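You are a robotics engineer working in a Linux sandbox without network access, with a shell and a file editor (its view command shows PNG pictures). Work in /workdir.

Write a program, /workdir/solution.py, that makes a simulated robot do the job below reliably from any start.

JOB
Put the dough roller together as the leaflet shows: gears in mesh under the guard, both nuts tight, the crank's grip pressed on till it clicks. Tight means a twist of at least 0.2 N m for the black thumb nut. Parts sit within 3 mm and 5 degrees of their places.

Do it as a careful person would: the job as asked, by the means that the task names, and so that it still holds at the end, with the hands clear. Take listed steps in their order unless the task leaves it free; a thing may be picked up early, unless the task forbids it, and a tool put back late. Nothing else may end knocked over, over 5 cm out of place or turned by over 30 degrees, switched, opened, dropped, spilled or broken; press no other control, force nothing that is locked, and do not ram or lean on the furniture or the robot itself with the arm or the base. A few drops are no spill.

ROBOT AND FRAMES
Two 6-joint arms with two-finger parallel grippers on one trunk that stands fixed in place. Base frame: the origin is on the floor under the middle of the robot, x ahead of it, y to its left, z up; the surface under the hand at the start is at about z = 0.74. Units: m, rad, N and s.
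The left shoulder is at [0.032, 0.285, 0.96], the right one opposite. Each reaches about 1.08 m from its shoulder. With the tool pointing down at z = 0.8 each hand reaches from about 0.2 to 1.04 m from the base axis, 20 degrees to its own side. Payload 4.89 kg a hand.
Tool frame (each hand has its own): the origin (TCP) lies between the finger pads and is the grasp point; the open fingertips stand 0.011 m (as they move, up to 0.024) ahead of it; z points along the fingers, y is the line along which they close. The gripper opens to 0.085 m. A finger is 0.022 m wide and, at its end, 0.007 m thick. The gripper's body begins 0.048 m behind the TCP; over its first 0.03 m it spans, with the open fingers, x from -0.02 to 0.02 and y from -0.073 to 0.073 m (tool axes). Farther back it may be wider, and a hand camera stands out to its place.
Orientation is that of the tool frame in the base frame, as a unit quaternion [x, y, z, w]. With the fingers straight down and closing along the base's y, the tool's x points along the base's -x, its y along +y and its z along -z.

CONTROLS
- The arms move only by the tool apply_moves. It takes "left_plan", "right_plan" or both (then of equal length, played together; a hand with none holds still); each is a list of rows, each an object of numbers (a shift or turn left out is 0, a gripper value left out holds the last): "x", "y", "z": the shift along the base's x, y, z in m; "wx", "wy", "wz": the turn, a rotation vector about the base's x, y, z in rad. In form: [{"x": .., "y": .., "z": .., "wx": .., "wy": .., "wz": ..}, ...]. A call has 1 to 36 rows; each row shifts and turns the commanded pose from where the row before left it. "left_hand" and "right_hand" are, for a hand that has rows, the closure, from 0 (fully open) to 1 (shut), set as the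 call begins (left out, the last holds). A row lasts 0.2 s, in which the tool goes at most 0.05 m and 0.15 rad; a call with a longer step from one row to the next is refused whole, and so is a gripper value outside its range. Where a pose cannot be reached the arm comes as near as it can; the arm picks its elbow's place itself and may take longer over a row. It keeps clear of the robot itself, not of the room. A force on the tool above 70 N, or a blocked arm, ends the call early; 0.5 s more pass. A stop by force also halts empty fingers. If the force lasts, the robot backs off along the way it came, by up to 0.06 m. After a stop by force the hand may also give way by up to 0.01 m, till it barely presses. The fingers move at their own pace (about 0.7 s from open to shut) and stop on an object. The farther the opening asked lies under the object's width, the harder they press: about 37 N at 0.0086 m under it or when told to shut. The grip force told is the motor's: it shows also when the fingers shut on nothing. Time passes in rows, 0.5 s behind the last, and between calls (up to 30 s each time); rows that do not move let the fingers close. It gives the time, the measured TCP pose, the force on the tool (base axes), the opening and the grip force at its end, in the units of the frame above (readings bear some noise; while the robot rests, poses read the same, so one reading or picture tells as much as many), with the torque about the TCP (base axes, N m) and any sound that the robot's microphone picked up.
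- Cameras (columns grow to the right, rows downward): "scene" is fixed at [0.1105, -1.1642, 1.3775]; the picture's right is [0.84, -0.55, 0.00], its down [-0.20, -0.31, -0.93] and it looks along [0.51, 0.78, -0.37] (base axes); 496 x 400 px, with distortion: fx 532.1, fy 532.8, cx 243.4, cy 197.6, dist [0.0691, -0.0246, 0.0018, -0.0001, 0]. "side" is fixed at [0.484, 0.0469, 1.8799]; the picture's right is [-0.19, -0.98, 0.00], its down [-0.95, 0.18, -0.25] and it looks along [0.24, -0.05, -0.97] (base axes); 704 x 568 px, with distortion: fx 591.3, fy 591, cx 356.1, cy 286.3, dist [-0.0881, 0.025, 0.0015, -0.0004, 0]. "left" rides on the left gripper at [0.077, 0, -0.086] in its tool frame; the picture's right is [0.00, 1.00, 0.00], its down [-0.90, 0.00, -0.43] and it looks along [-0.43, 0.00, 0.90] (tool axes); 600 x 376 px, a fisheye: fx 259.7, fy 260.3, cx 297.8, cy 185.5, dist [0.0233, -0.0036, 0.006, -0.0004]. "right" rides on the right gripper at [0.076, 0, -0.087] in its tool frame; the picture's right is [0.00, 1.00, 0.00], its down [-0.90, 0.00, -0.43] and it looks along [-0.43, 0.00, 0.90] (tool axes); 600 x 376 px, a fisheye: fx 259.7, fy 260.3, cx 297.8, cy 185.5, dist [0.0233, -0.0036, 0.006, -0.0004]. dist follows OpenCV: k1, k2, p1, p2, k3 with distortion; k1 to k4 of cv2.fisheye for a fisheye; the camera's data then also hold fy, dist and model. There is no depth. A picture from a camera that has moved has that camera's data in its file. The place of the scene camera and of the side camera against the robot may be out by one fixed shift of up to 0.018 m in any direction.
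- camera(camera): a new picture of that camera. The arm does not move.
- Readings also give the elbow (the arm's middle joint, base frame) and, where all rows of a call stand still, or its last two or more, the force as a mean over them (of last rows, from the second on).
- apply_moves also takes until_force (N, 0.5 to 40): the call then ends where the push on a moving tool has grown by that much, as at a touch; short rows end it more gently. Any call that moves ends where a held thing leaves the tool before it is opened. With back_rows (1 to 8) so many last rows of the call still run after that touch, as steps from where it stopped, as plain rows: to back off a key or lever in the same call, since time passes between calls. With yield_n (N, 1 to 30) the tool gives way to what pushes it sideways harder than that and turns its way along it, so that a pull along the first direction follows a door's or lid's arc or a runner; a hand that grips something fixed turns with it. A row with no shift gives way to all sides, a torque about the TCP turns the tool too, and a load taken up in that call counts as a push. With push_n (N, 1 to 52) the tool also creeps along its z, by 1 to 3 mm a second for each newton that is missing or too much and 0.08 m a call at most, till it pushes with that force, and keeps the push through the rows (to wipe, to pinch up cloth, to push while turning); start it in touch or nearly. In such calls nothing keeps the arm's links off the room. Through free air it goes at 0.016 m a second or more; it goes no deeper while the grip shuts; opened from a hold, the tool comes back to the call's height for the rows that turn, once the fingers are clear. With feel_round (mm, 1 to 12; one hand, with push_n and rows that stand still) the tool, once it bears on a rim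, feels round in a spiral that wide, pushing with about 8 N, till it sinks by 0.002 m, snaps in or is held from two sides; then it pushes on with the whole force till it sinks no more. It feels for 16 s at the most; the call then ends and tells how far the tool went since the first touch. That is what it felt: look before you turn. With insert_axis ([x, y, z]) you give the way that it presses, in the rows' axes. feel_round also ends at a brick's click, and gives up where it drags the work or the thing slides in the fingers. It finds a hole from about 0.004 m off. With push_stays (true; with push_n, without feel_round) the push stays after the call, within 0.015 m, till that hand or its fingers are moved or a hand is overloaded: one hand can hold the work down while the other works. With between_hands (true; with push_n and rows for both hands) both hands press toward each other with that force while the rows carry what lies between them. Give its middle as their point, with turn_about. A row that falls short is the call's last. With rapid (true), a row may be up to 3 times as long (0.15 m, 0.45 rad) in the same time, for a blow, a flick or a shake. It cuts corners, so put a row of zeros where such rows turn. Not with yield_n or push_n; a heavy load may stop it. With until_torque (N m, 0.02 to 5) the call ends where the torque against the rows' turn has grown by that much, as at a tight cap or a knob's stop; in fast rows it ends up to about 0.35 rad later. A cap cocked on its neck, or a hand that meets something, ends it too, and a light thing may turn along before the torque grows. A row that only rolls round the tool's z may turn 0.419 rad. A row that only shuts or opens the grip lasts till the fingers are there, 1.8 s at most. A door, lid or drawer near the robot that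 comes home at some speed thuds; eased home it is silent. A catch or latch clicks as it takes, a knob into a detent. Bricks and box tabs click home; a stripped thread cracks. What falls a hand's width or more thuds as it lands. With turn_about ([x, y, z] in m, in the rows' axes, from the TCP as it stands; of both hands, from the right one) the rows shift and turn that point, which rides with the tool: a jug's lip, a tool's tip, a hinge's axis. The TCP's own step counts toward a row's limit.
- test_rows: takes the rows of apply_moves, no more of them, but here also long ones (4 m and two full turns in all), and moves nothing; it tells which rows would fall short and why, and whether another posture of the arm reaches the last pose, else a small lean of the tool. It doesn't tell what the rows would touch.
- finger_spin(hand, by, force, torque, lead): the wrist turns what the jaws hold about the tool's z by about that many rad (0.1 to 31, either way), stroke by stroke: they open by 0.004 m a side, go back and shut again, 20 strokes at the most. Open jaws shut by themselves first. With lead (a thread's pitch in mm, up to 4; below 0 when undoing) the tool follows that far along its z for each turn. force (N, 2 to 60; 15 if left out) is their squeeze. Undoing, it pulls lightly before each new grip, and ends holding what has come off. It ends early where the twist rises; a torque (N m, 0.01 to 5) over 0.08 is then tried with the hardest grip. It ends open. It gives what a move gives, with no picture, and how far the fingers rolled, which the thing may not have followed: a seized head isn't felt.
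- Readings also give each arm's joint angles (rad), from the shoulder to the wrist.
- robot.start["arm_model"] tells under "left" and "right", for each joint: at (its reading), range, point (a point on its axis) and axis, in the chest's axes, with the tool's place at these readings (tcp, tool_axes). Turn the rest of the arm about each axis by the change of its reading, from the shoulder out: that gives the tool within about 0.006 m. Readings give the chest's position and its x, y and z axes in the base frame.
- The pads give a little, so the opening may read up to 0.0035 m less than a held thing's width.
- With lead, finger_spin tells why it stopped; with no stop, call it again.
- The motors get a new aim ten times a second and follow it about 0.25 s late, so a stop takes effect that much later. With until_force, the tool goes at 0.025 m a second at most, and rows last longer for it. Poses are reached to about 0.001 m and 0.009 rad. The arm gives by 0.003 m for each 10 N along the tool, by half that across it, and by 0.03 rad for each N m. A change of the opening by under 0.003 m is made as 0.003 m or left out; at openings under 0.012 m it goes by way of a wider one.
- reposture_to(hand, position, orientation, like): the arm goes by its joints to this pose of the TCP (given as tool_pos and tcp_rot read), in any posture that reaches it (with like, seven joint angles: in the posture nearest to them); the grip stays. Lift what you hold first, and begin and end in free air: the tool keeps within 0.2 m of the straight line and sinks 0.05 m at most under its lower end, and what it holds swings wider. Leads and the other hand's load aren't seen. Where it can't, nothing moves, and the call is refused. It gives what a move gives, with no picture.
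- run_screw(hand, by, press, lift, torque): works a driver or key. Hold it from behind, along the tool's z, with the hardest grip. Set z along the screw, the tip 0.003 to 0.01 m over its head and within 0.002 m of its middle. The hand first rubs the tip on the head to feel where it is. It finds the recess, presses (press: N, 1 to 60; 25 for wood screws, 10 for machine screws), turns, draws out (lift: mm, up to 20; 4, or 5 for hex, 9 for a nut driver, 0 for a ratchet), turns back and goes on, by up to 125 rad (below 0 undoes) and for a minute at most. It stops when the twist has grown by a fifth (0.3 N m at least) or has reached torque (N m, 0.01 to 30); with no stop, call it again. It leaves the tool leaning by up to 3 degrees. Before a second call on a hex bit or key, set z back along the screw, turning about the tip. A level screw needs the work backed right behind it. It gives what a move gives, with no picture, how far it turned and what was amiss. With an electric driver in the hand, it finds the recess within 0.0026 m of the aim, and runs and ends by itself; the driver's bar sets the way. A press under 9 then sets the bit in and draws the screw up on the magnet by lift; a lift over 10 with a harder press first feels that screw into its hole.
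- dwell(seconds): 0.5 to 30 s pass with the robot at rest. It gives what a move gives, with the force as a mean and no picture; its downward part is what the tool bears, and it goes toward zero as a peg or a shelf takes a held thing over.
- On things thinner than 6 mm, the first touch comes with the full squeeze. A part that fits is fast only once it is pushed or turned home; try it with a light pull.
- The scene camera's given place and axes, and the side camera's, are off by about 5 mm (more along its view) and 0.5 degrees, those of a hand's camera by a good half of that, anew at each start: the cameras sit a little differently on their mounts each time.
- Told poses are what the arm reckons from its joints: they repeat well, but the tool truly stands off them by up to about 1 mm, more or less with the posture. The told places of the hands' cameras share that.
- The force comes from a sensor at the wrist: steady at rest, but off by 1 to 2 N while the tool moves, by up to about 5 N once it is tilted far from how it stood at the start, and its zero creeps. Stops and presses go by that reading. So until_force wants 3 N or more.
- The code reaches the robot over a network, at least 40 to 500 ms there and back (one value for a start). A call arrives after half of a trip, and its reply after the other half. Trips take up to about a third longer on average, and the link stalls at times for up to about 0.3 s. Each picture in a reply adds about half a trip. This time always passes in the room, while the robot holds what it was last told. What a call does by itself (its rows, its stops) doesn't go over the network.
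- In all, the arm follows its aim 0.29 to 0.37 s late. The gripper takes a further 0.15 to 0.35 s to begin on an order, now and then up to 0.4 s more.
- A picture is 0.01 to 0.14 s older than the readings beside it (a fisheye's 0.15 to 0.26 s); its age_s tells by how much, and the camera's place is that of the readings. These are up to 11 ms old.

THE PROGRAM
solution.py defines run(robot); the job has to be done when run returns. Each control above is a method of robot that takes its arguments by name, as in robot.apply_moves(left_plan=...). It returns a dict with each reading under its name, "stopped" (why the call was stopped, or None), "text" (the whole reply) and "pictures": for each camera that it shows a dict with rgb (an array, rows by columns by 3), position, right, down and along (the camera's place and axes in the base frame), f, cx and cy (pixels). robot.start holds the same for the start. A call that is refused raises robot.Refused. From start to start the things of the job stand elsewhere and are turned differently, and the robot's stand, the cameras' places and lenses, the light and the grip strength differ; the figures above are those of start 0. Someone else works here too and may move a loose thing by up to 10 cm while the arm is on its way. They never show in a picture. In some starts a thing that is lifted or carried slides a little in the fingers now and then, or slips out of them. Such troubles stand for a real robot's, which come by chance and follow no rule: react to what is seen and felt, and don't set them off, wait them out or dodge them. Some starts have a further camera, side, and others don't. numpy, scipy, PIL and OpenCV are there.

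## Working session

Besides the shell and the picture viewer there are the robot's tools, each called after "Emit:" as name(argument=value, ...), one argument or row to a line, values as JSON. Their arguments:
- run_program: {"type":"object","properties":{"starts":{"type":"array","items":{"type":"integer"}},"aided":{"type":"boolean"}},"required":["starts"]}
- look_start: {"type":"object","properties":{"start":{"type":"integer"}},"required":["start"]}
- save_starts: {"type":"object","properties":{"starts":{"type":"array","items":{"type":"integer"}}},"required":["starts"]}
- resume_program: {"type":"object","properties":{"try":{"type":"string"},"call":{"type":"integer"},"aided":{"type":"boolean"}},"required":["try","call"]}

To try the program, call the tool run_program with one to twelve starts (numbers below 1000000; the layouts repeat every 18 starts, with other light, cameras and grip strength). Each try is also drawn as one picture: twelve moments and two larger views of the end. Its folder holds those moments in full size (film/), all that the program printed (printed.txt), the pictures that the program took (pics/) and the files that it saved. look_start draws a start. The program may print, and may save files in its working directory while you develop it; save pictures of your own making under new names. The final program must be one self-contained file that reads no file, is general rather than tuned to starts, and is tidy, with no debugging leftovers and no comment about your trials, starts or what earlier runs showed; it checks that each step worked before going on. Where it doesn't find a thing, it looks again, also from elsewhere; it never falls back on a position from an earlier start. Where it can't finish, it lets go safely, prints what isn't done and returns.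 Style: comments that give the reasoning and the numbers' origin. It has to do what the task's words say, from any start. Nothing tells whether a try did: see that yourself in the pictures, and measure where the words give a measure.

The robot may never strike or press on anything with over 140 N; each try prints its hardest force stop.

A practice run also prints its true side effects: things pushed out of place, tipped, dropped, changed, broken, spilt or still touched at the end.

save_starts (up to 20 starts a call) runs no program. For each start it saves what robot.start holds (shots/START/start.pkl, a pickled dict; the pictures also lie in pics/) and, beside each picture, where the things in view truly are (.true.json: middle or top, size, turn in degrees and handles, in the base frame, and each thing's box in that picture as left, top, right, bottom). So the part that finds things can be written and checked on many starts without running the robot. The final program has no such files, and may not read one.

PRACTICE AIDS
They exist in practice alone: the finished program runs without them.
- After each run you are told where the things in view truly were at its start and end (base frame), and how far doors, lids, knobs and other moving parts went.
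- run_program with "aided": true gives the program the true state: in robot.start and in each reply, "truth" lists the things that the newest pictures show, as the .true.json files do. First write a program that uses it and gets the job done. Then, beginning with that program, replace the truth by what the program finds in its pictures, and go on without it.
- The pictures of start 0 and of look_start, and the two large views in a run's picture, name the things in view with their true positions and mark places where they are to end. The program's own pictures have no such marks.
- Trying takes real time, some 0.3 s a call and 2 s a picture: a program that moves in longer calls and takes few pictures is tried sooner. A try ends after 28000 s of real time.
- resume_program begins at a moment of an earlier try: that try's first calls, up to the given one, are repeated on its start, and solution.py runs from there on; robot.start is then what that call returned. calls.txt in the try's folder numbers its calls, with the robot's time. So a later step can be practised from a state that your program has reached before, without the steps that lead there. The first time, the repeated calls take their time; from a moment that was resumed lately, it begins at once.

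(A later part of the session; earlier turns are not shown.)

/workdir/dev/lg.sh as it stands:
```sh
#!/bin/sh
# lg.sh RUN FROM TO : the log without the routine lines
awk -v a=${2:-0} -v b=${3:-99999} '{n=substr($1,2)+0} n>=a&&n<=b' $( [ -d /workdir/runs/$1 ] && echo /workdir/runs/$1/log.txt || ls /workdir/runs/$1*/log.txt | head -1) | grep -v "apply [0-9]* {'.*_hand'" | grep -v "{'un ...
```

Emit:
run_program(
  starts=[67,68,69,70,71,72,73,74,77,84],
)

```text
start 67: the program ran to its end; ended at 2046 s after 585 calls; force stops 0; side effects: none; picture: runs/030_start67/film.png
truly, at the start (base frame, m): blue roller frame middle [0.782, 0.064, 0.833], turned -178.0 degrees; long drive roller middle [0.794, 0.313, 0.769], turned 66.0 degrees; short top roller middle [0.866, 0.301, 0.769], turned 68.0 degrees; top plate middle [0.711, -0.3, 0.76], turned -79.0 degrees; red gear guard middle [0.823, -0.095, 0.813], turned -17.0 degrees; bronze bearing block middle [0.619, -0.078, 0.758], turned -38.0 degrees; black keeper block middle [1.017, -0.259, 0.753], turned -175.0 degrees; white dough table middle [0.955, -0.047, 0.798], turned 83.0 degrees; bronze bearing block middle [0.598, -0.18, 0.758], turned 65.0 degrees; black keeper block middle [0.575, -0.285, 0.753], turned -146.0 degrees; white dough table middle [0.93, -0.473, 0.798], turned 3.0 degrees; roller crank middle [0.651, 0.336, 0.76], turned -38.0 degrees; black thumb nut middle [0.595, 0.25, 0.747], turned 137.0 degrees; black thumb nut middle [0.741, -0.103, 0.747], turned 85.0 degrees; walnut crank grip middle [0.939, 0.342, 0.751], turned 3.0 degrees; beech parts board middle [0.719, -0.344, 0.754], turned -79.0 degrees
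truly, at the end (base frame, m): blue roller frame middle [0.699, 0.069, 0.833], turned -97.0 degrees; long drive roller middle [0.701, 0.087, 0.838], turned 173.0 degrees; short top roller middle [0.7, 0.076, 0.874], turned 173.0 degrees; top plate middle [0.701, 0.086, 0.911], turned -98.0 degrees; red gear guard middle [0.688, -0.021, 0.828], turned -98.0 degrees; bronze bearing block middle [0.711, 0.167, 0.863], turned -97.0 degrees; black keeper block middle [0.711, 0.166, 0.894], turned -97.0 degrees; white dough table middle [0.642, 0.093, 0.813], turned 82.0 degrees; bronze bearing block middle [0.691, 0.004, 0.863], turned 83.0 degrees; black keeper block middle [0.69, 0.004, 0.894], turned 83.0 degrees; white dough table middle [0.76, 0.078, 0.813], turned 82.0 degrees; roller crank middle [0.715, 0.199, 0.805], turned -6.0 degrees; black thumb nut middle [0.731, 0.164, 0.922], turned -146.0 degrees; black thumb nut middle [0.671, 0.006, 0.922], turned 72.0 degrees; walnut crank grip middle [0.717, 0.216, 0.77], turned 172.0 degrees
The dough roller is put together.
calls 585 setbacks []

start 68: the program ran to its end; ended at 2153 s after 625 calls; force stops 0; side effects: none; picture: runs/030_start68/film.png
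truly, at the start (base frame, m): blue roller frame middle [0.763, -0.06, 0.833], turned -85.0 degrees; long drive roller middle [0.819, 0.217, 0.769], turned 68.0 degrees; short top roller middle [0.892, 0.209, 0.769], turned 71.0 degrees; top plate middle [0.775, -0.345, 0.76], turned -87.0 degrees; red gear guard middle [0.648, -0.452, 0.813], turned -155.0 degrees; bronze bearing block middle [1.006, -0.176, 0.758], turned -64.0 degrees; black keeper block middle [0.619, -0.202, 0.753], turned 156.0 degrees; white dough table middle [0.95, -0.283, 0.798], turned -64.0 degrees; bronze bearing block middle [0.584, -0.105, 0.758], turned 173.0 degrees; black keeper block middle [0.558, -0.282, 0.753], turned -119.0 degrees; white dough table middle [0.992, -0.444, 0.798], turned -24.0 degrees; roller crank middle [0.721, 0.134, 0.76], turned -178.0 degrees; black thumb nut middle [0.695, 0.355, 0.747], turned -6.0 degrees; black thumb nut middle [0.831, 0.397, 0.747], turned 64.0 degrees; walnut crank grip middle [0.607, 0.093, 0.751], turned 17.0 degrees
truly, at the end (base frame, m): blue roller frame middle [0.763, -0.061, 0.833], turned -85.0 degrees; long drive roller middle [0.762, -0.042, 0.838], turned -175.0 degrees; short top roller middle [0.763, -0.053, 0.874], turned -175.0 degrees; top plate middle [0.763, -0.045, 0.911], turned -85.0 degrees; red gear guard middle [0.772, -0.152, 0.828], turned -85.0 degrees; bronze bearing block middle [0.755, 0.037, 0.863], turned -85.0 degrees; black keeper block middle [0.77, -0.127, 0.894], turned 95.0 degrees; white dough table middle [0.703, -0.05, 0.813], turned -85.0 degrees; bronze bearing block middle [0.77, -0.127, 0.863], turned -85.0 degrees; black keeper block middle [0.755, 0.037, 0.894], turned -85.0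 degrees; white dough table middle [0.822, -0.039, 0.813], turned 95.0 degrees; roller crank middle [0.75, 0.069, 0.805], turned 6.0 degrees; black thumb nut middle [0.774, 0.039, 0.922], turned 83.0 degrees; black thumb nut middle [0.75, -0.128, 0.922], turned 29.0 degrees; walnut crank grip middle [0.747, 0.086, 0.77], turned -175.0 degrees
The dough roller is put together.
calls 625 setbacks ['stopped in row 5 (right hand): the held thing left']

start 69: the program ran to its end; ended at 2808 s after 791 calls; force stops 0; side effects: dr nut1 on the floor; picture: runs/030_start69/film.png
truly, at the start (base frame, m): blue roller frame middle [0.782, -0.064, 0.833], turned -89.0 degrees; long drive roller middle [0.838, 0.234, 0.769], turned 54.0 degrees; short top roller middle [0.906, 0.209, 0.769], turned 57.0 degrees; top plate middle [0.763, -0.324, 0.76], turned -92.0 degrees; red gear guard middle [0.613, -0.385, 0.813], turned -103.0 degrees; bronze bearing block middle [0.633, -0.094, 0.758], turned -158.0 degrees; black keeper block middle [0.613, -0.464, 0.753], turned -59.0 degrees; white dough table middle [0.989, -0.25, 0.798], turned 171.0 degrees; bronze bearing block middle [0.637, 0.019, 0.758], turned 37.0 degrees; black keeper block middle [0.686, -0.451, 0.753], turned 164.0 degrees; white dough table middle [0.909, -0.439, 0.798], turned -23.0 degrees; roller crank middle [0.739, 0.19, 0.76], turned -64.0 degrees; black thumb nut middle [0.708, 0.337, 0.747], turned 137.0 degrees; black thumb nut middle [0.584, 0.107, 0.747], turned 151.0 degrees; walnut crank grip middle [0.649, 0.093, 0.751], turned -78.0 degrees; beech parts board middle [0.762, -0.369, 0.754], turned -92.0 degrees
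truly, at the end (base frame, m): blue roller frame middle [0.782, -0.064, 0.833], turned -89.0 degrees; long drive roller middle [0.781, -0.044, 0.838], turned 1.0 degrees; short top roller middle [0.782, -0.056, 0.874], turned -179.0 degrees; top plate middle [0.781, -0.047, 0.911], turned -89.0 degrees; red gear guard middle [0.782, -0.155, 0.828], turned -90.0 degrees; bronze bearing block middle [0.783, -0.129, 0.863], turned -89.0 degrees; black keeper block middle [0.782, -0.129, 0.894], turned -90.0 degrees; white dough table middle [0.989, -0.25, 0.798], turned 171.0 degrees; bronze bearing block middle [0.781, 0.034, 0.863], turned 91.0 degrees; black keeper block middle [0.781, 0.035, 0.894], turned 90.0 degrees; white dough table middle [0.909, -0.439, 0.798], turned -23.0 degrees; roller crank middle [0.739, 0.19, 0.76], turned -64.0 degrees; black thumb nut middle [0.708, 0.337, 0.747], turned 137.0 degrees; black thumb nut middle [0.877, -0.276, 0.013], turned 3.0 degrees; walnut crank grip middle [0.647, 0.093, 0.751], turned -146.0 degrees
Stopped: the thumb nut is nowhere to be seen. Not done: thumb nut at the gears' end, thumb nut at the crank's end, dough table, dough table, crank, crank's grip.
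calls 791 setbacks ['the thumb nut does not sit at its place', 'the thumb nut is nowhere to be seen', 'the thumb nut is nowhere to be seen', 'the thumb nut is nowhere to be seen']

start 70: the program ran to its end; ended at 1865 s after 582 calls; force stops 0; side effects: none; picture: runs/030_start70/film.png
truly, at the start (base frame, m): blue roller frame middle [0.678, -0.07, 0.833], turned -93.0 degrees; long drive roller middle [0.662, 0.298, 0.769], turned 75.0 degrees; short top roller middle [0.734, 0.298, 0.769], turned 78.0 degrees; top plate middle [0.65, -0.353, 0.76], turned -91.0 degrees; red gear guard middle [0.77, -0.425, 0.813], turned -81.0 degrees; bronze bearing block middle [0.922, -0.226, 0.758], turned -51.0 degrees; black keeper block middle [0.514, -0.303, 0.753], turned 2.0 degrees; white dough table middle [0.735, -0.309, 0.798], turned -96.0 degrees; bronze bearing block middle [0.908, -0.479, 0.758], turned -113.0 degrees; black keeper block middle [0.463, -0.191, 0.753], turned -159.0 degrees; white dough table middle [0.532, -0.45, 0.798], turned 131.0 degrees; roller crank middle [0.66, 0.126, 0.76], turned -14.0 degrees; black thumb nut middle [0.557, 0.288, 0.747], turned 59.0 degrees; black thumb nut middle [0.74, 0.136, 0.747], turned -178.0 degrees; walnut crank grip middle [0.524, -0.156, 0.751], turned -124.0 degrees; beech parts board middle [0.649, -0.398, 0.754], turned -91.0 degrees
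truly, at the end (base frame, m): blue roller frame middle [0.678, -0.07, 0.833], turned -93.0 degrees; long drive roller middle [0.678, -0.052, 0.838], turned -3.0 degrees; short top roller middle [0.678, -0.063, 0.874], turned 177.0 degrees; top plate middle [0.679, -0.055, 0.911], turned -93.0 degrees; red gear guard middle [0.674, -0.162, 0.828], turned -93.0 degrees; bronze bearing block middle [0.683, 0.028, 0.863], turned -93.0 degrees; black keeper block middle [0.674, -0.136, 0.894], turned 87.0 degrees; white dough table middle [0.619, -0.052, 0.813], turned -93.0 degrees; bronze bearing block middle [0.675, -0.136, 0.863], turned -93.0 degrees; black keeper block middle [0.682, 0.027, 0.894], turned -93.0 degrees; white dough table middle [0.739, -0.058, 0.813], turned 87.0 degrees; roller crank middle [0.685, 0.061, 0.805], turned 176.0 degrees; black thumb nut middle [0.702, 0.026, 0.922], turned 126.0 degrees; black thumb nut middle [0.654, -0.135, 0.922], turned 172.0 degrees; walnut crank grip middle [0.687, 0.078, 0.77], turned 177.0 degrees
The dough roller is put together.
calls 582 setbacks []

start 71: the program ran to its end; ended at 2060 s after 637 calls; force stops 0; side effects: none; picture: runs/030_start71/film.png
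truly, at the start (base frame, m): blue roller frame middle [0.521, 0.075, 0.833], turned -173.0 degrees; long drive roller middle [0.5, 0.347, 0.769], turned 82.0 degrees; short top roller middle [0.573, 0.355, 0.769], turned 84.0 degrees; top plate middle [0.455, -0.265, 0.76], turned -90.0 degrees; red gear guard middle [0.332, -0.392, 0.813], turned 106.0 degrees; bronze bearing block middle [0.361, -0.044, 0.758], turned 161.0 degrees; black keeper block middle [0.26, -0.212, 0.753], turned -165.0 degrees; white dough table middle [0.638, -0.104, 0.798], turned 162.0 degrees; bronze bearing block middle [0.349, -0.151, 0.758], turned 96.0 degrees; black keeper block middle [0.348, -0.275, 0.753], turned 122.0 degrees; white dough table middle [0.603, -0.354, 0.798], turned -80.0 degrees; roller crank middle [0.316, 0.351, 0.76], turned -111.0 degrees; black thumb nut middle [0.327, 0.471, 0.747], turned 33.0 degrees; black thumb nut middle [0.278, 0.129, 0.747], turned 74.0 degrees; walnut crank grip middle [0.38, 0.334, 0.751], turned 75.0 degrees; beech parts board middle [0.455, -0.31, 0.754], turned -90.0 degrees
truly, at the end (base frame, m): blue roller frame middle [0.421, 0.083, 0.833], turned 157.0 degrees; long drive roller middle [0.438, 0.076, 0.838], turned -113.0 degrees; short top roller middle [0.429, 0.08, 0.874], turned -113.0 degrees; top plate middle [0.436, 0.077, 0.911], turned -23.0 degrees; red gear guard middle [0.338, 0.119, 0.828], turned 157.0 degrees; bronze bearing block middle [0.361, 0.109, 0.863], turned 157.0 degrees; black keeper block middle [0.512, 0.045, 0.894], turned 157.0 degrees; white dough table middle [0.413, 0.022, 0.813], turned 157.0 degrees; bronze bearing block middle [0.512, 0.045, 0.863], turned 157.0 degrees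; black keeper block middle [0.361, 0.109, 0.894], turned 157.0 degrees; white dough table middle [0.46, 0.132, 0.813], turned 158.0 degrees; roller crank middle [0.541, 0.031, 0.805], turned 64.0 degrees; black thumb nut middle [0.504, 0.026, 0.922], turned 98.0 degrees; black thumb nut middle [0.368, 0.127, 0.922], turned -18.0 degrees; walnut crank grip middle [0.557, 0.024, 0.77], turned 67.0 degrees
The dough roller is put together.
calls 637 setbacks []

start 72: the program ran to its end; ended at 2219 s after 625 calls; force stops 0; side effects: none; picture: runs/030_start72/film.png
truly, at the start (base frame, m): blue roller frame middle [0.799, 0.034, 0.833], turned -1.0 degrees; long drive roller middle [0.77, 0.283, 0.769], turned 64.0 degrees; short top roller middle [0.842, 0.27, 0.769], turned 67.0 degrees; top plate middle [0.711, -0.354, 0.76], turned -95.0 degrees; red gear guard middle [0.906, -0.511, 0.813], turned -80.0 degrees; bronze bearing block middle [0.593, -0.309, 0.758], turned -124.0 degrees; black keeper block middle [0.605, -0.22, 0.753], turned 166.0 degrees; white dough table middle [0.859, -0.218, 0.798], turned -93.0 degrees; bronze bearing block middle [0.683, -0.113, 0.758], turned -99.0 degrees; black keeper block middle [0.881, -0.387, 0.753], turned -50.0 degrees; white dough table middle [1.008, -0.308, 0.798], turned 37.0 degrees; roller crank middle [0.581, 0.243, 0.76], turned 114.0 degrees; black thumb nut middle [0.915, 0.297, 0.747], turned -135.0 degrees; black thumb nut middle [0.66, 0.212, 0.747], turned -103.0 degrees; walnut crank grip middle [0.619, 0.106, 0.751], turned 172.0 degrees; beech parts board middle [0.707, -0.399, 0.754], turned -95.0 degrees
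truly, at the end (base frame, m): blue roller frame middle [0.718, 0.029, 0.833], turned -21.0 degrees; long drive roller middle [0.701, 0.036, 0.838], turned -111.0 degrees; short top roller middle [0.712, 0.033, 0.874], turned -111.0 degrees; top plate middle [0.703, 0.035, 0.911], turned 159.0 degrees; red gear guard middle [0.803, -0.002, 0.828], turned -21.0 degrees; bronze bearing block middle [0.626, 0.064, 0.863], turned 159.0 degrees; black keeper block middle [0.626, 0.064, 0.894], turned 159.0 degrees; white dough table middle [0.724, 0.091, 0.813], turned 160.0 degrees; bronze bearing block middle [0.78, 0.006, 0.863], turned 159.0 degrees; black keeper block middle [0.78, 0.006, 0.894], turned 159.0 degrees; white dough table middle [0.682, -0.021, 0.813], turned 160.0 degrees; roller crank middle [0.596, 0.075, 0.805], turned 78.0 degrees; black thumb nut middle [0.773, -0.013, 0.922], turned 38.0 degrees; black thumb nut middle [0.634, 0.082, 0.922], turned 161.0 degrees; walnut crank grip middle [0.58, 0.081, 0.77], turned -111.0 degrees
The dough roller is put together.
calls 625 setbacks []

start 73: the program ran to its end; ended at 1929 s after 562 calls; force stops 0; side effects: none; picture: runs/030_start73/film.png
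truly, at the start (base frame, m): blue roller frame middle [0.667, 0.027, 0.833], turned 2.0 degrees; long drive roller middle [0.666, 0.283, 0.769], turned 57.0 degrees; short top roller middle [0.735, 0.261, 0.769], turned 60.0 degrees; top plate middle [0.651, -0.32, 0.76], turned -89.0 degrees; red gear guard middle [0.446, -0.421, 0.813], turned -140.0 degrees; bronze bearing block middle [0.783, -0.167, 0.758], turned 173.0 degrees; black keeper block middle [0.448, -0.117, 0.753], turned 26.0 degrees; white dough table middle [0.881, -0.167, 0.798], turned 38.0 degrees; bronze bearing block middle [0.536, -0.177, 0.758], turned 126.0 degrees; black keeper block middle [0.441, -0.221, 0.753], turned 39.0 degrees; white dough table middle [0.901, -0.451, 0.798], turned -95.0 degrees; roller crank middle [0.566, 0.401, 0.76], turned -79.0 degrees; black thumb nut middle [0.509, 0.289, 0.747], turned 2.0 degrees; black thumb nut middle [0.594, 0.309, 0.747], turned 175.0 degrees; walnut crank grip middle [0.518, 0.217, 0.751], turned 108.0 degrees; beech parts board middle [0.701, 0.275, 0.748], turned -98.0 degrees
truly, at the end (base frame, m): blue roller frame middle [0.667, 0.027, 0.833], turned 2.0 degrees; long drive roller middle [0.649, 0.026, 0.838], turned 92.0 degrees; short top roller middle [0.659, 0.027, 0.874], turned -88.0 degrees; top plate middle [0.65, 0.026, 0.911], turned -178.0 degrees; red gear guard middle [0.758, 0.031, 0.828], turned 2.0 degrees; bronze bearing block middle [0.569, 0.023, 0.863], turned 2.0 degrees; black keeper block middle [0.733, 0.029, 0.894], turned -178.0 degrees; white dough table middle [0.653, -0.033, 0.813], turned -177.0 degrees; bronze bearing block middle [0.733, 0.03, 0.863], turned 2.0 degrees; black keeper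 block middle [0.569, 0.023, 0.894], turned 2.0 degrees; white dough table middle [0.648, 0.086, 0.813], turned -177.0 degrees; roller crank middle [0.537, 0.022, 0.805], turned -89.0 degrees; black thumb nut middle [0.568, 0.043, 0.922], turned 78.0 degrees; black thumb nut middle [0.734, 0.009, 0.922], turned -23.0 degrees; walnut crank grip middle [0.519, 0.023, 0.77], turned 93.0 degrees
The dough roller is put together.
calls 562 setbacks []

start 74: the program ran to its end; ended at 2217 s after 679 calls; force stops 0; side effects: none; picture: runs/030_start74/film.png
truly, at the start (base frame, m): blue roller frame middle [0.759, 0.041, 0.833], turned 94.0 degrees; long drive roller middle [0.803, 0.351, 0.769], turned 77.0 degrees; short top roller middle [0.876, 0.354, 0.769], turned 79.0 degrees; top plate middle [0.708, -0.291, 0.76], turned -88.0 degrees; red gear guard middle [0.833, -0.284, 0.813], turned 73.0 degrees; bronze bearing block middle [0.616, -0.198, 0.758], turned -82.0 degrees; black keeper block middle [0.605, -0.448, 0.753], turned -86.0 degrees; white dough table middle [0.981, 0.029, 0.798], turned -2.0 degrees; bronze bearing block middle [0.907, -0.066, 0.758], turned 129.0 degrees; black keeper block middle [0.947, -0.252, 0.753], turned 159.0 degrees; white dough table middle [0.965, -0.432, 0.798], turned 175.0 degrees; roller crank middle [0.583, 0.047, 0.76], turned 82.0 degrees; black thumb nut middle [0.595, 0.127, 0.747], turned -31.0 degrees; black thumb nut middle [0.63, 0.379, 0.747], turned 173.0 degrees; walnut crank grip middle [0.565, 0.221, 0.751], turned -9.0 degrees; beech parts board middle [0.71, -0.336, 0.754], turned -88.0 degrees
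truly, at the end (base frame, m): blue roller frame middle [0.759, 0.041, 0.833], turned 94.0 degrees; long drive roller middle [0.76, 0.022, 0.838], turned 4.0 degrees; short top roller middle [0.76, 0.033, 0.874], turned -176.0 degrees; top plate middle [0.761, 0.024, 0.911], turned -86.0 degrees; red gear guard middle [0.754, 0.132, 0.828], turned 94.0 degrees; bronze bearing block middle [0.755, 0.107, 0.863], turned -86.0 degrees; black keeper block middle [0.755, 0.107, 0.894], turned -86.0 degrees; white dough table middle [0.82, 0.028, 0.813], turned -86.0 degrees; bronze bearing block middle [0.765, -0.057, 0.863], turned -86.0 degrees; black keeper block middle [0.765, -0.057, 0.894], turned -86.0 degrees; white dough table middle [0.701, 0.021, 0.813], turned -86.0 degrees; roller crank middle [0.768, -0.09, 0.805], turned -175.0 degrees; black thumb nut middle [0.745, -0.058, 0.922], turned 179.0 degrees; black thumb nut middle [0.775, 0.108, 0.922], turned 35.0 degrees; walnut crank grip middle [0.771, -0.107, 0.77], turned 3.0 degrees
The dough roller is put together.
calls 679 setbacks ['the bronze block is not where it was']

start 77: the program ran to its end; ended at 2119 s after 599 calls; force stops 0; side effects: none; picture: runs/030_start77/film.png
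truly, at the start (base frame, m): blue roller frame middle [0.549, 0.045, 0.833], turned -1.0 degrees; long drive roller middle [0.536, 0.402, 0.769], turned 72.0 degrees; short top roller middle [0.609, 0.399, 0.769], turned 75.0 degrees; top plate middle [0.46, -0.185, 0.76], turned -86.0 degrees; red gear guard middle [0.332, -0.357, 0.751], turned 177.0 degrees; bronze bearing block middle [0.336, -0.218, 0.758], turned -167.0 degrees; black keeper block middle [0.368, -0.271, 0.753], turned 178.0 degrees; white dough table middle [0.73, -0.286, 0.798], turned 169.0 degrees; bronze bearing block middle [0.643, -0.127, 0.758], turned -8.0 degrees; black keeper block middle [0.325, -0.139, 0.753], turned 19.0 degrees; white dough table middle [0.665, -0.443, 0.798], turned -40.0 degrees; roller crank middle [0.446, 0.489, 0.76], turned -76.0 degrees; black thumb nut middle [0.647, 0.183, 0.747], turned 95.0 degrees; black thumb nut middle [0.613, 0.259, 0.747], turned 163.0 degrees; walnut crank grip middle [0.691, 0.317, 0.751], turned -139.0 degrees; beech parts board middle [0.463, -0.23, 0.754], turned -86.0 degrees
truly, at the end (base frame, m): blue roller frame middle [0.546, 0.04, 0.833], turned -21.0 degrees; long drive roller middle [0.529, 0.047, 0.838], turned -111.0 degrees; short top roller middle [0.538, 0.043, 0.874], turned 69.0 degrees; top plate middle [0.532, 0.046, 0.911], turned 160.0 degrees; red gear guard middle [0.632, 0.008, 0.828], turned -21.0 degrees; bronze bearing block middle [0.455, 0.075, 0.863], turned -21.0 degrees; black keeper block middle [0.455, 0.075, 0.894], turned -21.0 degrees; white dough table middle [0.51, -0.01, 0.813], turned -20.0 degrees; bronze bearing block middle [0.608, 0.017, 0.863], turned -21.0 degrees;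 black keeper block middle [0.608, 0.017, 0.894], turned 159.0 degrees; white dough table middle [0.553, 0.102, 0.813], turned 160.0 degrees; roller crank middle [0.424, 0.085, 0.805], turned 70.0 degrees; black thumb nut middle [0.462, 0.093, 0.922], turned 72.0 degrees; black thumb nut middle [0.601, -0.002, 0.922], turned -148.0 degrees; walnut crank grip middle [0.407, 0.09, 0.77], turned 70.0 degrees
The dough roller is put together.
calls 599 setbacks []

start 84: the program ran to its end; ended at 2081 s after 596 calls; force stops 0; side effects: none; picture: runs/030_start84/film.png
truly, at the start (base frame, m): blue roller frame middle [0.751, 0.099, 0.833], turned 163.0 degrees; long drive roller middle [0.852, 0.413, 0.769], turned 56.0 degrees; short top roller middle [0.922, 0.39, 0.769], turned 59.0 degrees; top plate middle [0.821, -0.173, 0.76], turned -86.0 degrees; red gear guard middle [0.719, -0.335, 0.751], turned 60.0 degrees; bronze bearing block middle [0.554, 0.169, 0.758], turned 82.0 degrees; black keeper block middle [0.732, -0.156, 0.753], turned 63.0 degrees; white dough table middle [0.957, -0.039, 0.798], turned 105.0 degrees; bronze bearing block middle [0.625, -0.385, 0.758], turned 91.0 degrees; black keeper block middle [0.644, -0.264, 0.753], turned -80.0 degrees; white dough table middle [0.957, -0.26, 0.798], turned -73.0 degrees; roller crank middle [0.687, 0.41, 0.76], turned 177.0 degrees; black thumb nut middle [0.74, 0.315, 0.747], turned -110.0 degrees; black thumb nut middle [0.578, 0.439, 0.747], turned -66.0 degrees; walnut crank grip middle [0.749, 0.5, 0.751], turned -108.0 degrees; beech parts board middle [0.824, -0.218, 0.754], turned -86.0 degrees
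truly, at the end (base frame, m): blue roller frame middle [0.695, 0.048, 0.833], turned 53.0 degrees; long drive roller middle [0.683, 0.034, 0.838], turned -37.0 degrees; short top roller middle [0.69, 0.042, 0.874], turned 143.0 degrees; top plate middle [0.684, 0.036, 0.911], turned -127.0 degrees; red gear guard middle [0.75, 0.121, 0.828], turned 53.0 degrees; bronze bearing block middle [0.735, 0.101, 0.863], turned 53.0 degrees; black keeper block middle [0.734, 0.101, 0.894], turned 53.0 degrees; white dough table middle [0.733, 0.0, 0.813], turned -127.0 degrees; bronze bearing block middle [0.635, -0.03, 0.863], turned 53.0 degrees; black keeper block middle [0.636, -0.03, 0.894], turned 53.0 degrees; white dough table middle [0.637, 0.072, 0.813], turned -127.0 degrees; roller crank middle [0.616, -0.056, 0.805], turned 144.0 degrees; black thumb nut middle [0.619, -0.018, 0.922], turned 72.0 degrees; black thumb nut middle [0.75, 0.089, 0.922], turned -138.0 degrees; walnut crank grip middle [0.606, -0.07, 0.77], turned 143.0 degrees
The dough roller is put together.
calls 596 setbacks []
```

```bash
cd /workdir; grep -n -E "SETBACK|SLID|FIND|found|SITE|ASIDE|NUDGE|END|REFUSED|STEP" runs/030_start69/log.txt | cut -c1-160 | sed -n 1,40p; n=$(grep -E "STEP do thumb nut at the gears" runs/030_start69/log.txt | head -1 | sed 's/^\[\([0-9]*\)\].*/\1/'); dev/lg.sh 030_start69 $n $((n+75)) 220
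```

```text
19:[73] STEP arrange  t=191.2 cpu32
20:[73] SITE stay cpu10
21:[73] STEP do drive roller t=191.2 cpu43
44:[97] STEP do bronze block at the gears' end t=289.1 cpu48
71:[126] STEP do bronze block at the crank's end t=375.5 cpu52
95:[153] STEP do top roller t=454.6 cpu56
119:[179] STEP do keeper at the gears' end t=522.2 cpu60
147:[209] STEP do keeper at the crank's end t=609.2 cpu64
173:[237] STEP do guard t=690.1 cpu69
202:[269] STEP do top plate t=760.1 cpu74
225:[293] STEP do thumb nut at the gears' end t=816.5 cpu76
260:[331] SETBACK the thumb nut does not sit at its place < do check >
262:[335] FIND AGAIN thumb nut
266:[353]   found [ 294.76 -118.61 -151.36] [  96.55 -100.56  -55.47]
267:[353] STEP do thumb nut at the gears' end t=1043.6 cpu134
268:[353] FIND AGAIN thumb nut
278:[494] SETBACK the thumb nut is nowhere to be seen < do fill inspect find_again >
280:[498] STEP do thumb nut at the gears' end t=1605.0 cpu298
281:[498] FIND AGAIN thumb nut
293:[647] SETBACK the thumb nut is nowhere to be seen < do fill inspect find_again >
295:[651] STEP do thumb nut at the gears' end t=2243.0 cpu497
296:[651] FIND AGAIN thumb nut
307:[790] SETBACK the thumb nut is nowhere to be seen < do fill inspect find_again >
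308:[791] END t=2808.0 cpu690 ['thud, thud, thud, thud']
[293] frame q1.16 [ 0.25 -0.11 0.08] [ 0.01 -0. -0.02]
[293] fitted top plate q1.12 [-1.07 -0.44 0.15] [ 0.49 -0.04 -0.12] seat [ -1.07 -0.44 166.85]
[293] STEP do thumb nut at the gears' end t=816.5 cpu76
[298] measure thumb nut [296, 298] True q1.10 lead40 [ 0.12 -0.5 0.01] [0. 0. 0.01]
[298] grab right thumb nut lean0 w25.9 play9 [0. 0. 4.7]
[303] measure thumb nut [303] True q1.17 lead53 [-0.11 0.5 0. ] [-0. 0.01 0.07]
[309] frame q1.22 [0.22 0.05 0.24] [-0.01 0.02 -0.04]
[309] HELD 1 114 115 [ 1.21 -0.01 -1.59 0.03 1.04 0. ] 1.04 1.06
[309] held q1.04 [-1.87 0.18 -0.47] [-0.03 -0.6 -0.01]
[311] settle 2 [ 0.25 0.12 -0.1 ] [ 0.01 -0.12 -0.07]
[313] frame q1.20 [ 0.18 -0. -0.01] [-0. 0. -0.02]
[313] HELD 1 105 107 [ 1.11 -0.02 -1.34 0.02 1.47 0. ] 0.96 1.01
[313] held q0.96 [ 0.04 0.08 -0.18] [-0.02 -0.09 -0.01]
[316] settle 3 [-0.11 -0.25 -0.02] [-0.04 0.48 -0.04]
[317] . apply 21 {'uf': 8.0} t=888.0 F[0.7 0.9 0. ] M[-0.11 0.08 0.03] w25.2 stopped in row 13 (right hand): FORCE
[317] enter [0. 0. 0. 0.] 9.2
[318] . finge 0 {'hand': 'right', 'by': 31, 'lead': 1.0, 'torque': 0.3} t=910.4 F[ 0.8 1. -0.5] M[-0.14 0.1 0.02] w0.0 the grip shut on nothing thud, thud, thud, thud
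[318] TEXT ['heard: thud, thud, thud, thud', 'fingers rolled: 2.618', 'strokes: 2', 'stopped: the grip shut on nothing']
[318] screw [ 0.31 -1.62 7.17]
[321] frame q1.11 [-0.5 0.26 -0.14] [-0.02 0.01 0.15]
[321] fitted thumb nut q0.00 [ 0.86 0.44 -0.05] [ 0. 0.07 -0. ] seat [ 82.86 -19.56 174.85]
[324] frame q1.29 [ 0.14 -0.04 -0.47] [ 0.02 -0.03 -0.06]
[324] fitted thumb nut q0.00 [ 0.18 -0.1 0.06] [-0.27 -0.01 0. ] seat [ 82.18 -20.1 174.96]
[327] frame q1.22 [0.03 0.29 0.14] [-0.01 0. -0.06]
[327] fitted thumb nut q0.00 [ 0.05 0.15 -0.06] [0.23 0. 0. ] seat [ 82.05 -19.85 174.84]
[329] frame q1.13 [-0.4 -0.1 0.14] [ 0.01 -0. 0.12]
[329] fitted thumb nut q0.00 [-0.3 -0.1 -0.12] [0.84 0. 0. ] seat [ 81.7 -20.1 174.78]
[331] frame q1.13 [ 0.93 -0.15 0.21] [-0.01 0. -0.11]
[331] fitted thumb nut q0.00 [ 0.68 0.1 -0.25] [ 0.06 0.12 -0. ] seat [ 82.68 -19.9 174.65]
[331] SETBACK the thumb nut does not sit at its place < do check >
[335] measure frame [333, 335] True q1.22 lead30 [ 0.14 0.48 -0.36] [ 0.09 -0.04 -0.02]
[335] FIND AGAIN thumb nut
[345] measure thumb nut [343, 345] False q0.08 lead0 [0. 0. 0.] [0. 0. 0.]
[349] measure thumb nut [347, 349] False q0.14 lead0 [0. 0. 0.] [0. 0. 0.]
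[353] measure thumb nut [351, 353] True q0.61 lead2 [-0.2 -2.26 -0.22] [-0.31 -0.73 0.9 ]
[353] found [ 294.76 -118.61 -151.36] [ 96.55 -100.56 -55.47]
[353] STEP do thumb nut at the gears' end t=1043.6 cpu134
[353] FIND AGAIN thumb nut
[364] measure thumb nut [362, 364] False q0.41 lead0 [0. 0. 0.] [0. 0. 0.]
```

```bash
cd /workdir; for r in runs/030_start* runs/029_start* runs/024_start*; do echo -n "${r:5}: "; sed -n '/STEP do thumb nut at the gears/,/STEP do dough/p' $r/log.txt | grep -E "  enter|  screw" | sed 's/\[[0-9]*\] *//; s/enter *\[0. 0. 0. 0.\]/E/; s/screw/S/; s/  */ /g' | tr '\n' ';' | cut -c1-250; echo; done; ls runs/030_start69/ | grep -E "o_3[01]"; grep -E "^\[31[78]\]" runs/030_start70/log.txt | head; grep -A3 finge runs/030_start70/log.txt | cut -c1-250 | head -20
```

```text
030_start67: E 5.3;S [-0.28 -0.46 3.82];S [-0.1 0.31 1.72];S [-0.2 1.28 1.17];E 6.2;S [-0.91 0.26 3.94];S [-0.73 0.24 1.53];S [-0.45 0.02 1.82];

030_start68: E 5.3;S [ 2.02 -2.78 3.66];S [ 0.86 -3.11 1.65];S [-1.23 1.07 1.21];E 5.7;S [-0.68 -1.81 1.98];S [ 0.15 -0.08 0.38];S [-0.12 -0.17 -0.02];

030_start69: E 9.2;S [ 0.31 -1.62 7.17];

030_start70: E 5.5;S [0.85 1.92 2.75];S [0.81 2.47 0.54];S [-0.3 -0.83 0.09];E 5.8;S [-0.9 1.45 3.52];S [-1.68 -0.03 1.12];S [-1.42 -0.33 1.21];

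030_start71: E 5.0;S [0.17 0.99 3.43];S [0.88 0.5 1.63];S [ 0.14 -0.07 0.73];E 5.7;S [0.62 0.74 1.58];S [ 0.11 0.46 -0.93];S [-0.56 0.31 -1.44];

030_start72: E 9.8;S [0.74 0.37 6.76];S [0.14 0.25 4.76];S [-0.54 0.34 4.47];E 5.7;S [ 0.69 -0.55 2.64];S [ 1.13 -0.02 -0.26];S [-0.61 -0.11 -1.29];

030_start73: E 5.6;S [0.41 0.12 2.36];S [ 0.91 0.29 -0.24];S [ 0.52 0.52 -0.54];S [-1.67 0.85 0.37];E 6.0;S [-0.23 0.11 3.01];S [-0.13 0.11 1.61];S [-0.25 0.67 1.11];

030_start74: E 5.2;S [ 0.63 -1.08 2.63];S [ 0.65 -1.48 1.13];S [0.52 0.44 0.93];E 5.7;S [0.09 0.35 2.26];S [0.3 0.09 0.16];S [-0.12 -0.53 -0.44];

030_start77: E 5.7;S [0.66 0.92 2.33];S [ 0.3 -0.19 0.23];S [0.63 0.06 0.14];E 5.9;S [-0.59 -1.05 2.84];S [ 0.09 -0.72 0.54];S [ 0.35 -0.05 -0.57];

030_start84: E 6.0;S [-0.69 0.32 3.67];S [-0.22 0.04 1.77];S [-0.65 -0.98 1.07];E 5.7;S [-0.32 -0.05 2.68];S [-0.53 0.38 0.38];S [-0.04 -0.09 0.18];

029_start57: E 5.8;S [-0.72 1.05 4.06];S [-0.32 0.62 0.66];S [ 0.43 -0.67 0.59];E 2.1;S [ 0.27 0.42 -0.2 ];S [ 0.13 0.62 -2.71];S [-0.66 0.69 -3.29];

029_start58: E 5.5;S [-0.32 -0.87 2.68];S [-0.21 -1. 0.08];S [ 0.76 -0.17 -0.32];E 5.3;S [-0.25 1.52 3.05];S [-0.33 0.95 0.44];S [ 0.39 -1.47 -0.91];

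029_start59: E 5.3;S [-0.47 0.61 1.91];S [-0.13 0.57 -2. ];S [-0.64 0.6 -2.51];E 5.9;S [-0. -0.41 3.16];S [-0.23 -0.56 0.46];S [-0.55 -0.61 -0.45];

029_start60: E 5.7;S [ 0.33 -0.66 3.22];S [ 0.55 -1.28 0.69];S [0.47 1. 0.33];E 10.4;S [-0.31 1.84 5.82];S [-0.25 0.97 2.12];S [-0.1 -0.02 1.29];

029_start61: E 5.9;S [0.96 0.37 4.01];S [0.26 0.37 2.61];S [-0.73 0.84 2.67];E 5.9;S [-0.57 0.17 3.89];S [-0.53 0.47 1.98];S [-0.66 -0.26 1.58];

029_start62: E 5.6;S [ 0.13 -0.65 2.68];S [ 1.02 -0.63 -1.02];S [-0.34 -0.23 -1.12];E 5.3;S [ 0.37 -0.24 3.11];S [ 0.25 -0.25 1.61];S [-0.96 -0.33 1.74];

029_start63: E 5.8;S [-0.29 0.42 3.59];S [ 0.19 -0.63 1.49];S [0.25 0.6 1.1 ];E 5.4;S [-0.2 -1.01 3.61];S [-0.43 -0.36 1.62];S [0.56 0.35 1.1 ];

029_start64: E 5.9;S [-0.45 -1.42 3.49];S [-0.71 -2.35 1.13];S [ 1.76 -2.08 0.73];E 5.5;S [-0.1 -0.07 3.91];S [ 0.46 -0.14 2.22];S [-0.5 -0.45 1.81];

029_start65: E 5.6;S [-1.53 0.3 2.81];S [-2.58 1.5 1.42];S [-2.38 -0.06 1.17];E 10.3;S [-1.17 2.32 8.58];S [-0.68 1.47 6.38];S [-0.97 0.93 6.45];

029_start66: E 6.0;S [ 0.76 -0.49 3.55];S [ 0.62 -1.07 1.46];S [0.24 0.08 0.61];E 5.9;S [0.38 0.79 4.65];S [0.25 0.61 2.34];S [-0.62 -0.51 2.14];

024_start42: E 5.8;S [1.73 0.26 3.87];E -3.7;S [-0.42 1.15 -2.78];S [-1.37 0.97 -1.68];S [-1.3 0.78 -1.18];S [-1.55 0.83 -1.48];S [-1.31 1.13 -1.47];S [-0.58 1.16 -1.46];S [-0.58 -0.73 -0.95];S [-0.44 -0.75 0.15];S [0.12 0.69 3.46];S [-0.62 -0.57 -0.47];S [-0.8 0

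024_start43: E 6.3;S [ 0.18 -1. 3.03];S [ 0.93 -0.93 0.63];S [0.4 0.1 0.34];E 5.3;S [-0.35 -0.62 3.59];S [-0.7 -0.84 0.99];S [ 0.11 -0.02 0.57];

024_start45: 
024_start46: E 6.3;S [-0.26 0.34 3.68];S [-0.32 0.14 2.47];S [-0.87 0.39 2.16];E 10.1;S [-0.34 0.08 7.06];S [-1.02 -0.37 4.86];S [-1.05 -0.36 4.46];

024_start48: E 6.0;S [-0.28 0.24 3.74];S [-0.1 0.44 2.03];S [ 1.24 -1.21 1.87];E 5.6;S [0.14 1.02 2.79];S [-0.4 1.28 0.5 ];S [-0.81 -0.07 0.04];

024_start49: E 5.3;S [-0.45 0.92 3.09];S [-0.86 1.05 1.09];S [-0.2 -0.25 0.63];E 5.5;S [-1.1 0.64 3.81];S [-1. 0.61 2.11];S [-0.73 0.05 2.11];

024_start50: E 5.2;S [-1.54 1.58 3.05];S [-1.36 1.39 1.42];S [ 1.34 -0.01 1.03];E 5.5;S [-1.05 -0.74 3.48];S [-0.38 -0.6 1.48];S [0.11 0.51 1.89];

024_start53: E 5.5;S [0.57 0.11 2.47];S [0.44 1.11 0.16];S [ 0.74 -0.44 0.05];E 5.8;S [-0.42 -0.06 2.88];S [-0.26 0.21 0.66];S [ 0.74 -0.01 0.34];

024_start54: E 5.6;S [ 1.9 -0.09 2.06];S [1.78 0.04 0.46];S [-0.39 1.28 0.44];E 6.0;S [-1.01 -1.34 4.08];S [-1.29 -1.44 1.27];S [0.3 0.1 1.37];

024_start56: E 6.0;S [-1.16 0.91 3.27];S [-1.55 2.02 -0.32];S [-1.12 -1.19 -0.91];E 5.1;S [-1.5 -1.51 1.88];S [-1.71 -0.44 -3.62];S [ 0.49 0.32 -4.94];

o_303_m.jpg
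o_309_h.jpg
o_313_h.jpg
[317]   frame q1.19 [0. 0. 0.] [0. 0. 0.]
[317]   HELD 1 55 56  [ 0.4   0.03  1.02  0.   -0.38  0.07] 1.06 1.07
[317]   held q1.06 [-0.08 -0.04  0.11] [-0.12 -0.09 -0.13]
[318]   settle 1 [0.11 0.03 0.06] [0.12 0.14 0.11]
[350]    . finge 0 {'hand': 'left', 'by': 31, 'lead': 1.0, 'torque': 0.3} t=989.1 F[-0.3  0.3  0.1] M[-0.02 -0.06 -0.01] w38.4  
[350]    TEXT ['fingers rolled: 18.85', 'strokes: 7']
[350]   screw [0.85 1.92 2.75]
[351]    . finge 0 {'hand': 'left', 'by': 31, 'lead': 1.0, 'torque': 0.3} t=1054.7 F[-0.1 -0.1  0.4] M[ 0.03 -0.04  0.01] w38.1  
[351]    TEXT ['fingers rolled: 15.708', 'strokes: 6']
[351]   screw [0.81 2.47 0.54]
[352]    . finge 0 {'hand': 'left', 'by': 31, 'lead': 1.0, 'torque': 0.3} t=1090.6 F[-0.2 -0.8  0.2] M[ 0.13 -0.05  0.01] w38.1 the twist at the wrist rose to the torque asked for 
[352]    TEXT ['fingers rolled: 3.473', 'strokes: 4', 'stopped: the twist at the wrist rose to the torque asked for']
[352]   screw [-0.3  -0.83  0.09]
[353]    . apply 5 {'left_hand': 0.483529411764706} t=1092.8 F[-0.1 -0.4  0.3] M[ 0.07 -0.04  0.02] w44.2  
[355]   frame q1.16 [ 0.42 -0.23  0.02] [0.   0.   0.02]
--
[387]    . finge 0 {'hand': 'left', 'by': 31, 'lead': 1.0, 'torque': 0.3} t=1238.0 F[ 0.1 -0.1 -0.1] M[ 0.04 -0.03 -0.01] w38.1  
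[387]    TEXT ['fingers rolled: 20.071', 'strokes: 7']
[387]   screw [-0.9   1.45  3.52]
[388]    . finge 0 {'hand': 'left', 'by': 31, 'lead': 1.0, 'torque': 0.3} t=1305.2 F[-0.2 -0.6  0.3] M[ 0.09 -0.06  0.01] w38.1  
[388]    TEXT ['fingers rolled: 15.708', 'strokes: 6']
[388]   screw [-1.68 -0.03  1.12]
[389]    . finge 0 {'hand': 'left', 'by': 31, 'lead': 1.0, 'torque': 0.3} t=1330.9 F[-0.3  0.1  0.6] M[-0.02 -0.08  0.02] w38.4 the twist at the wrist rose to the torque asked for 
[389]    TEXT ['fingers rolled: 2.182', 'strokes: 3', 'stopped: the twist at the wrist rose to the torque asked for']
```

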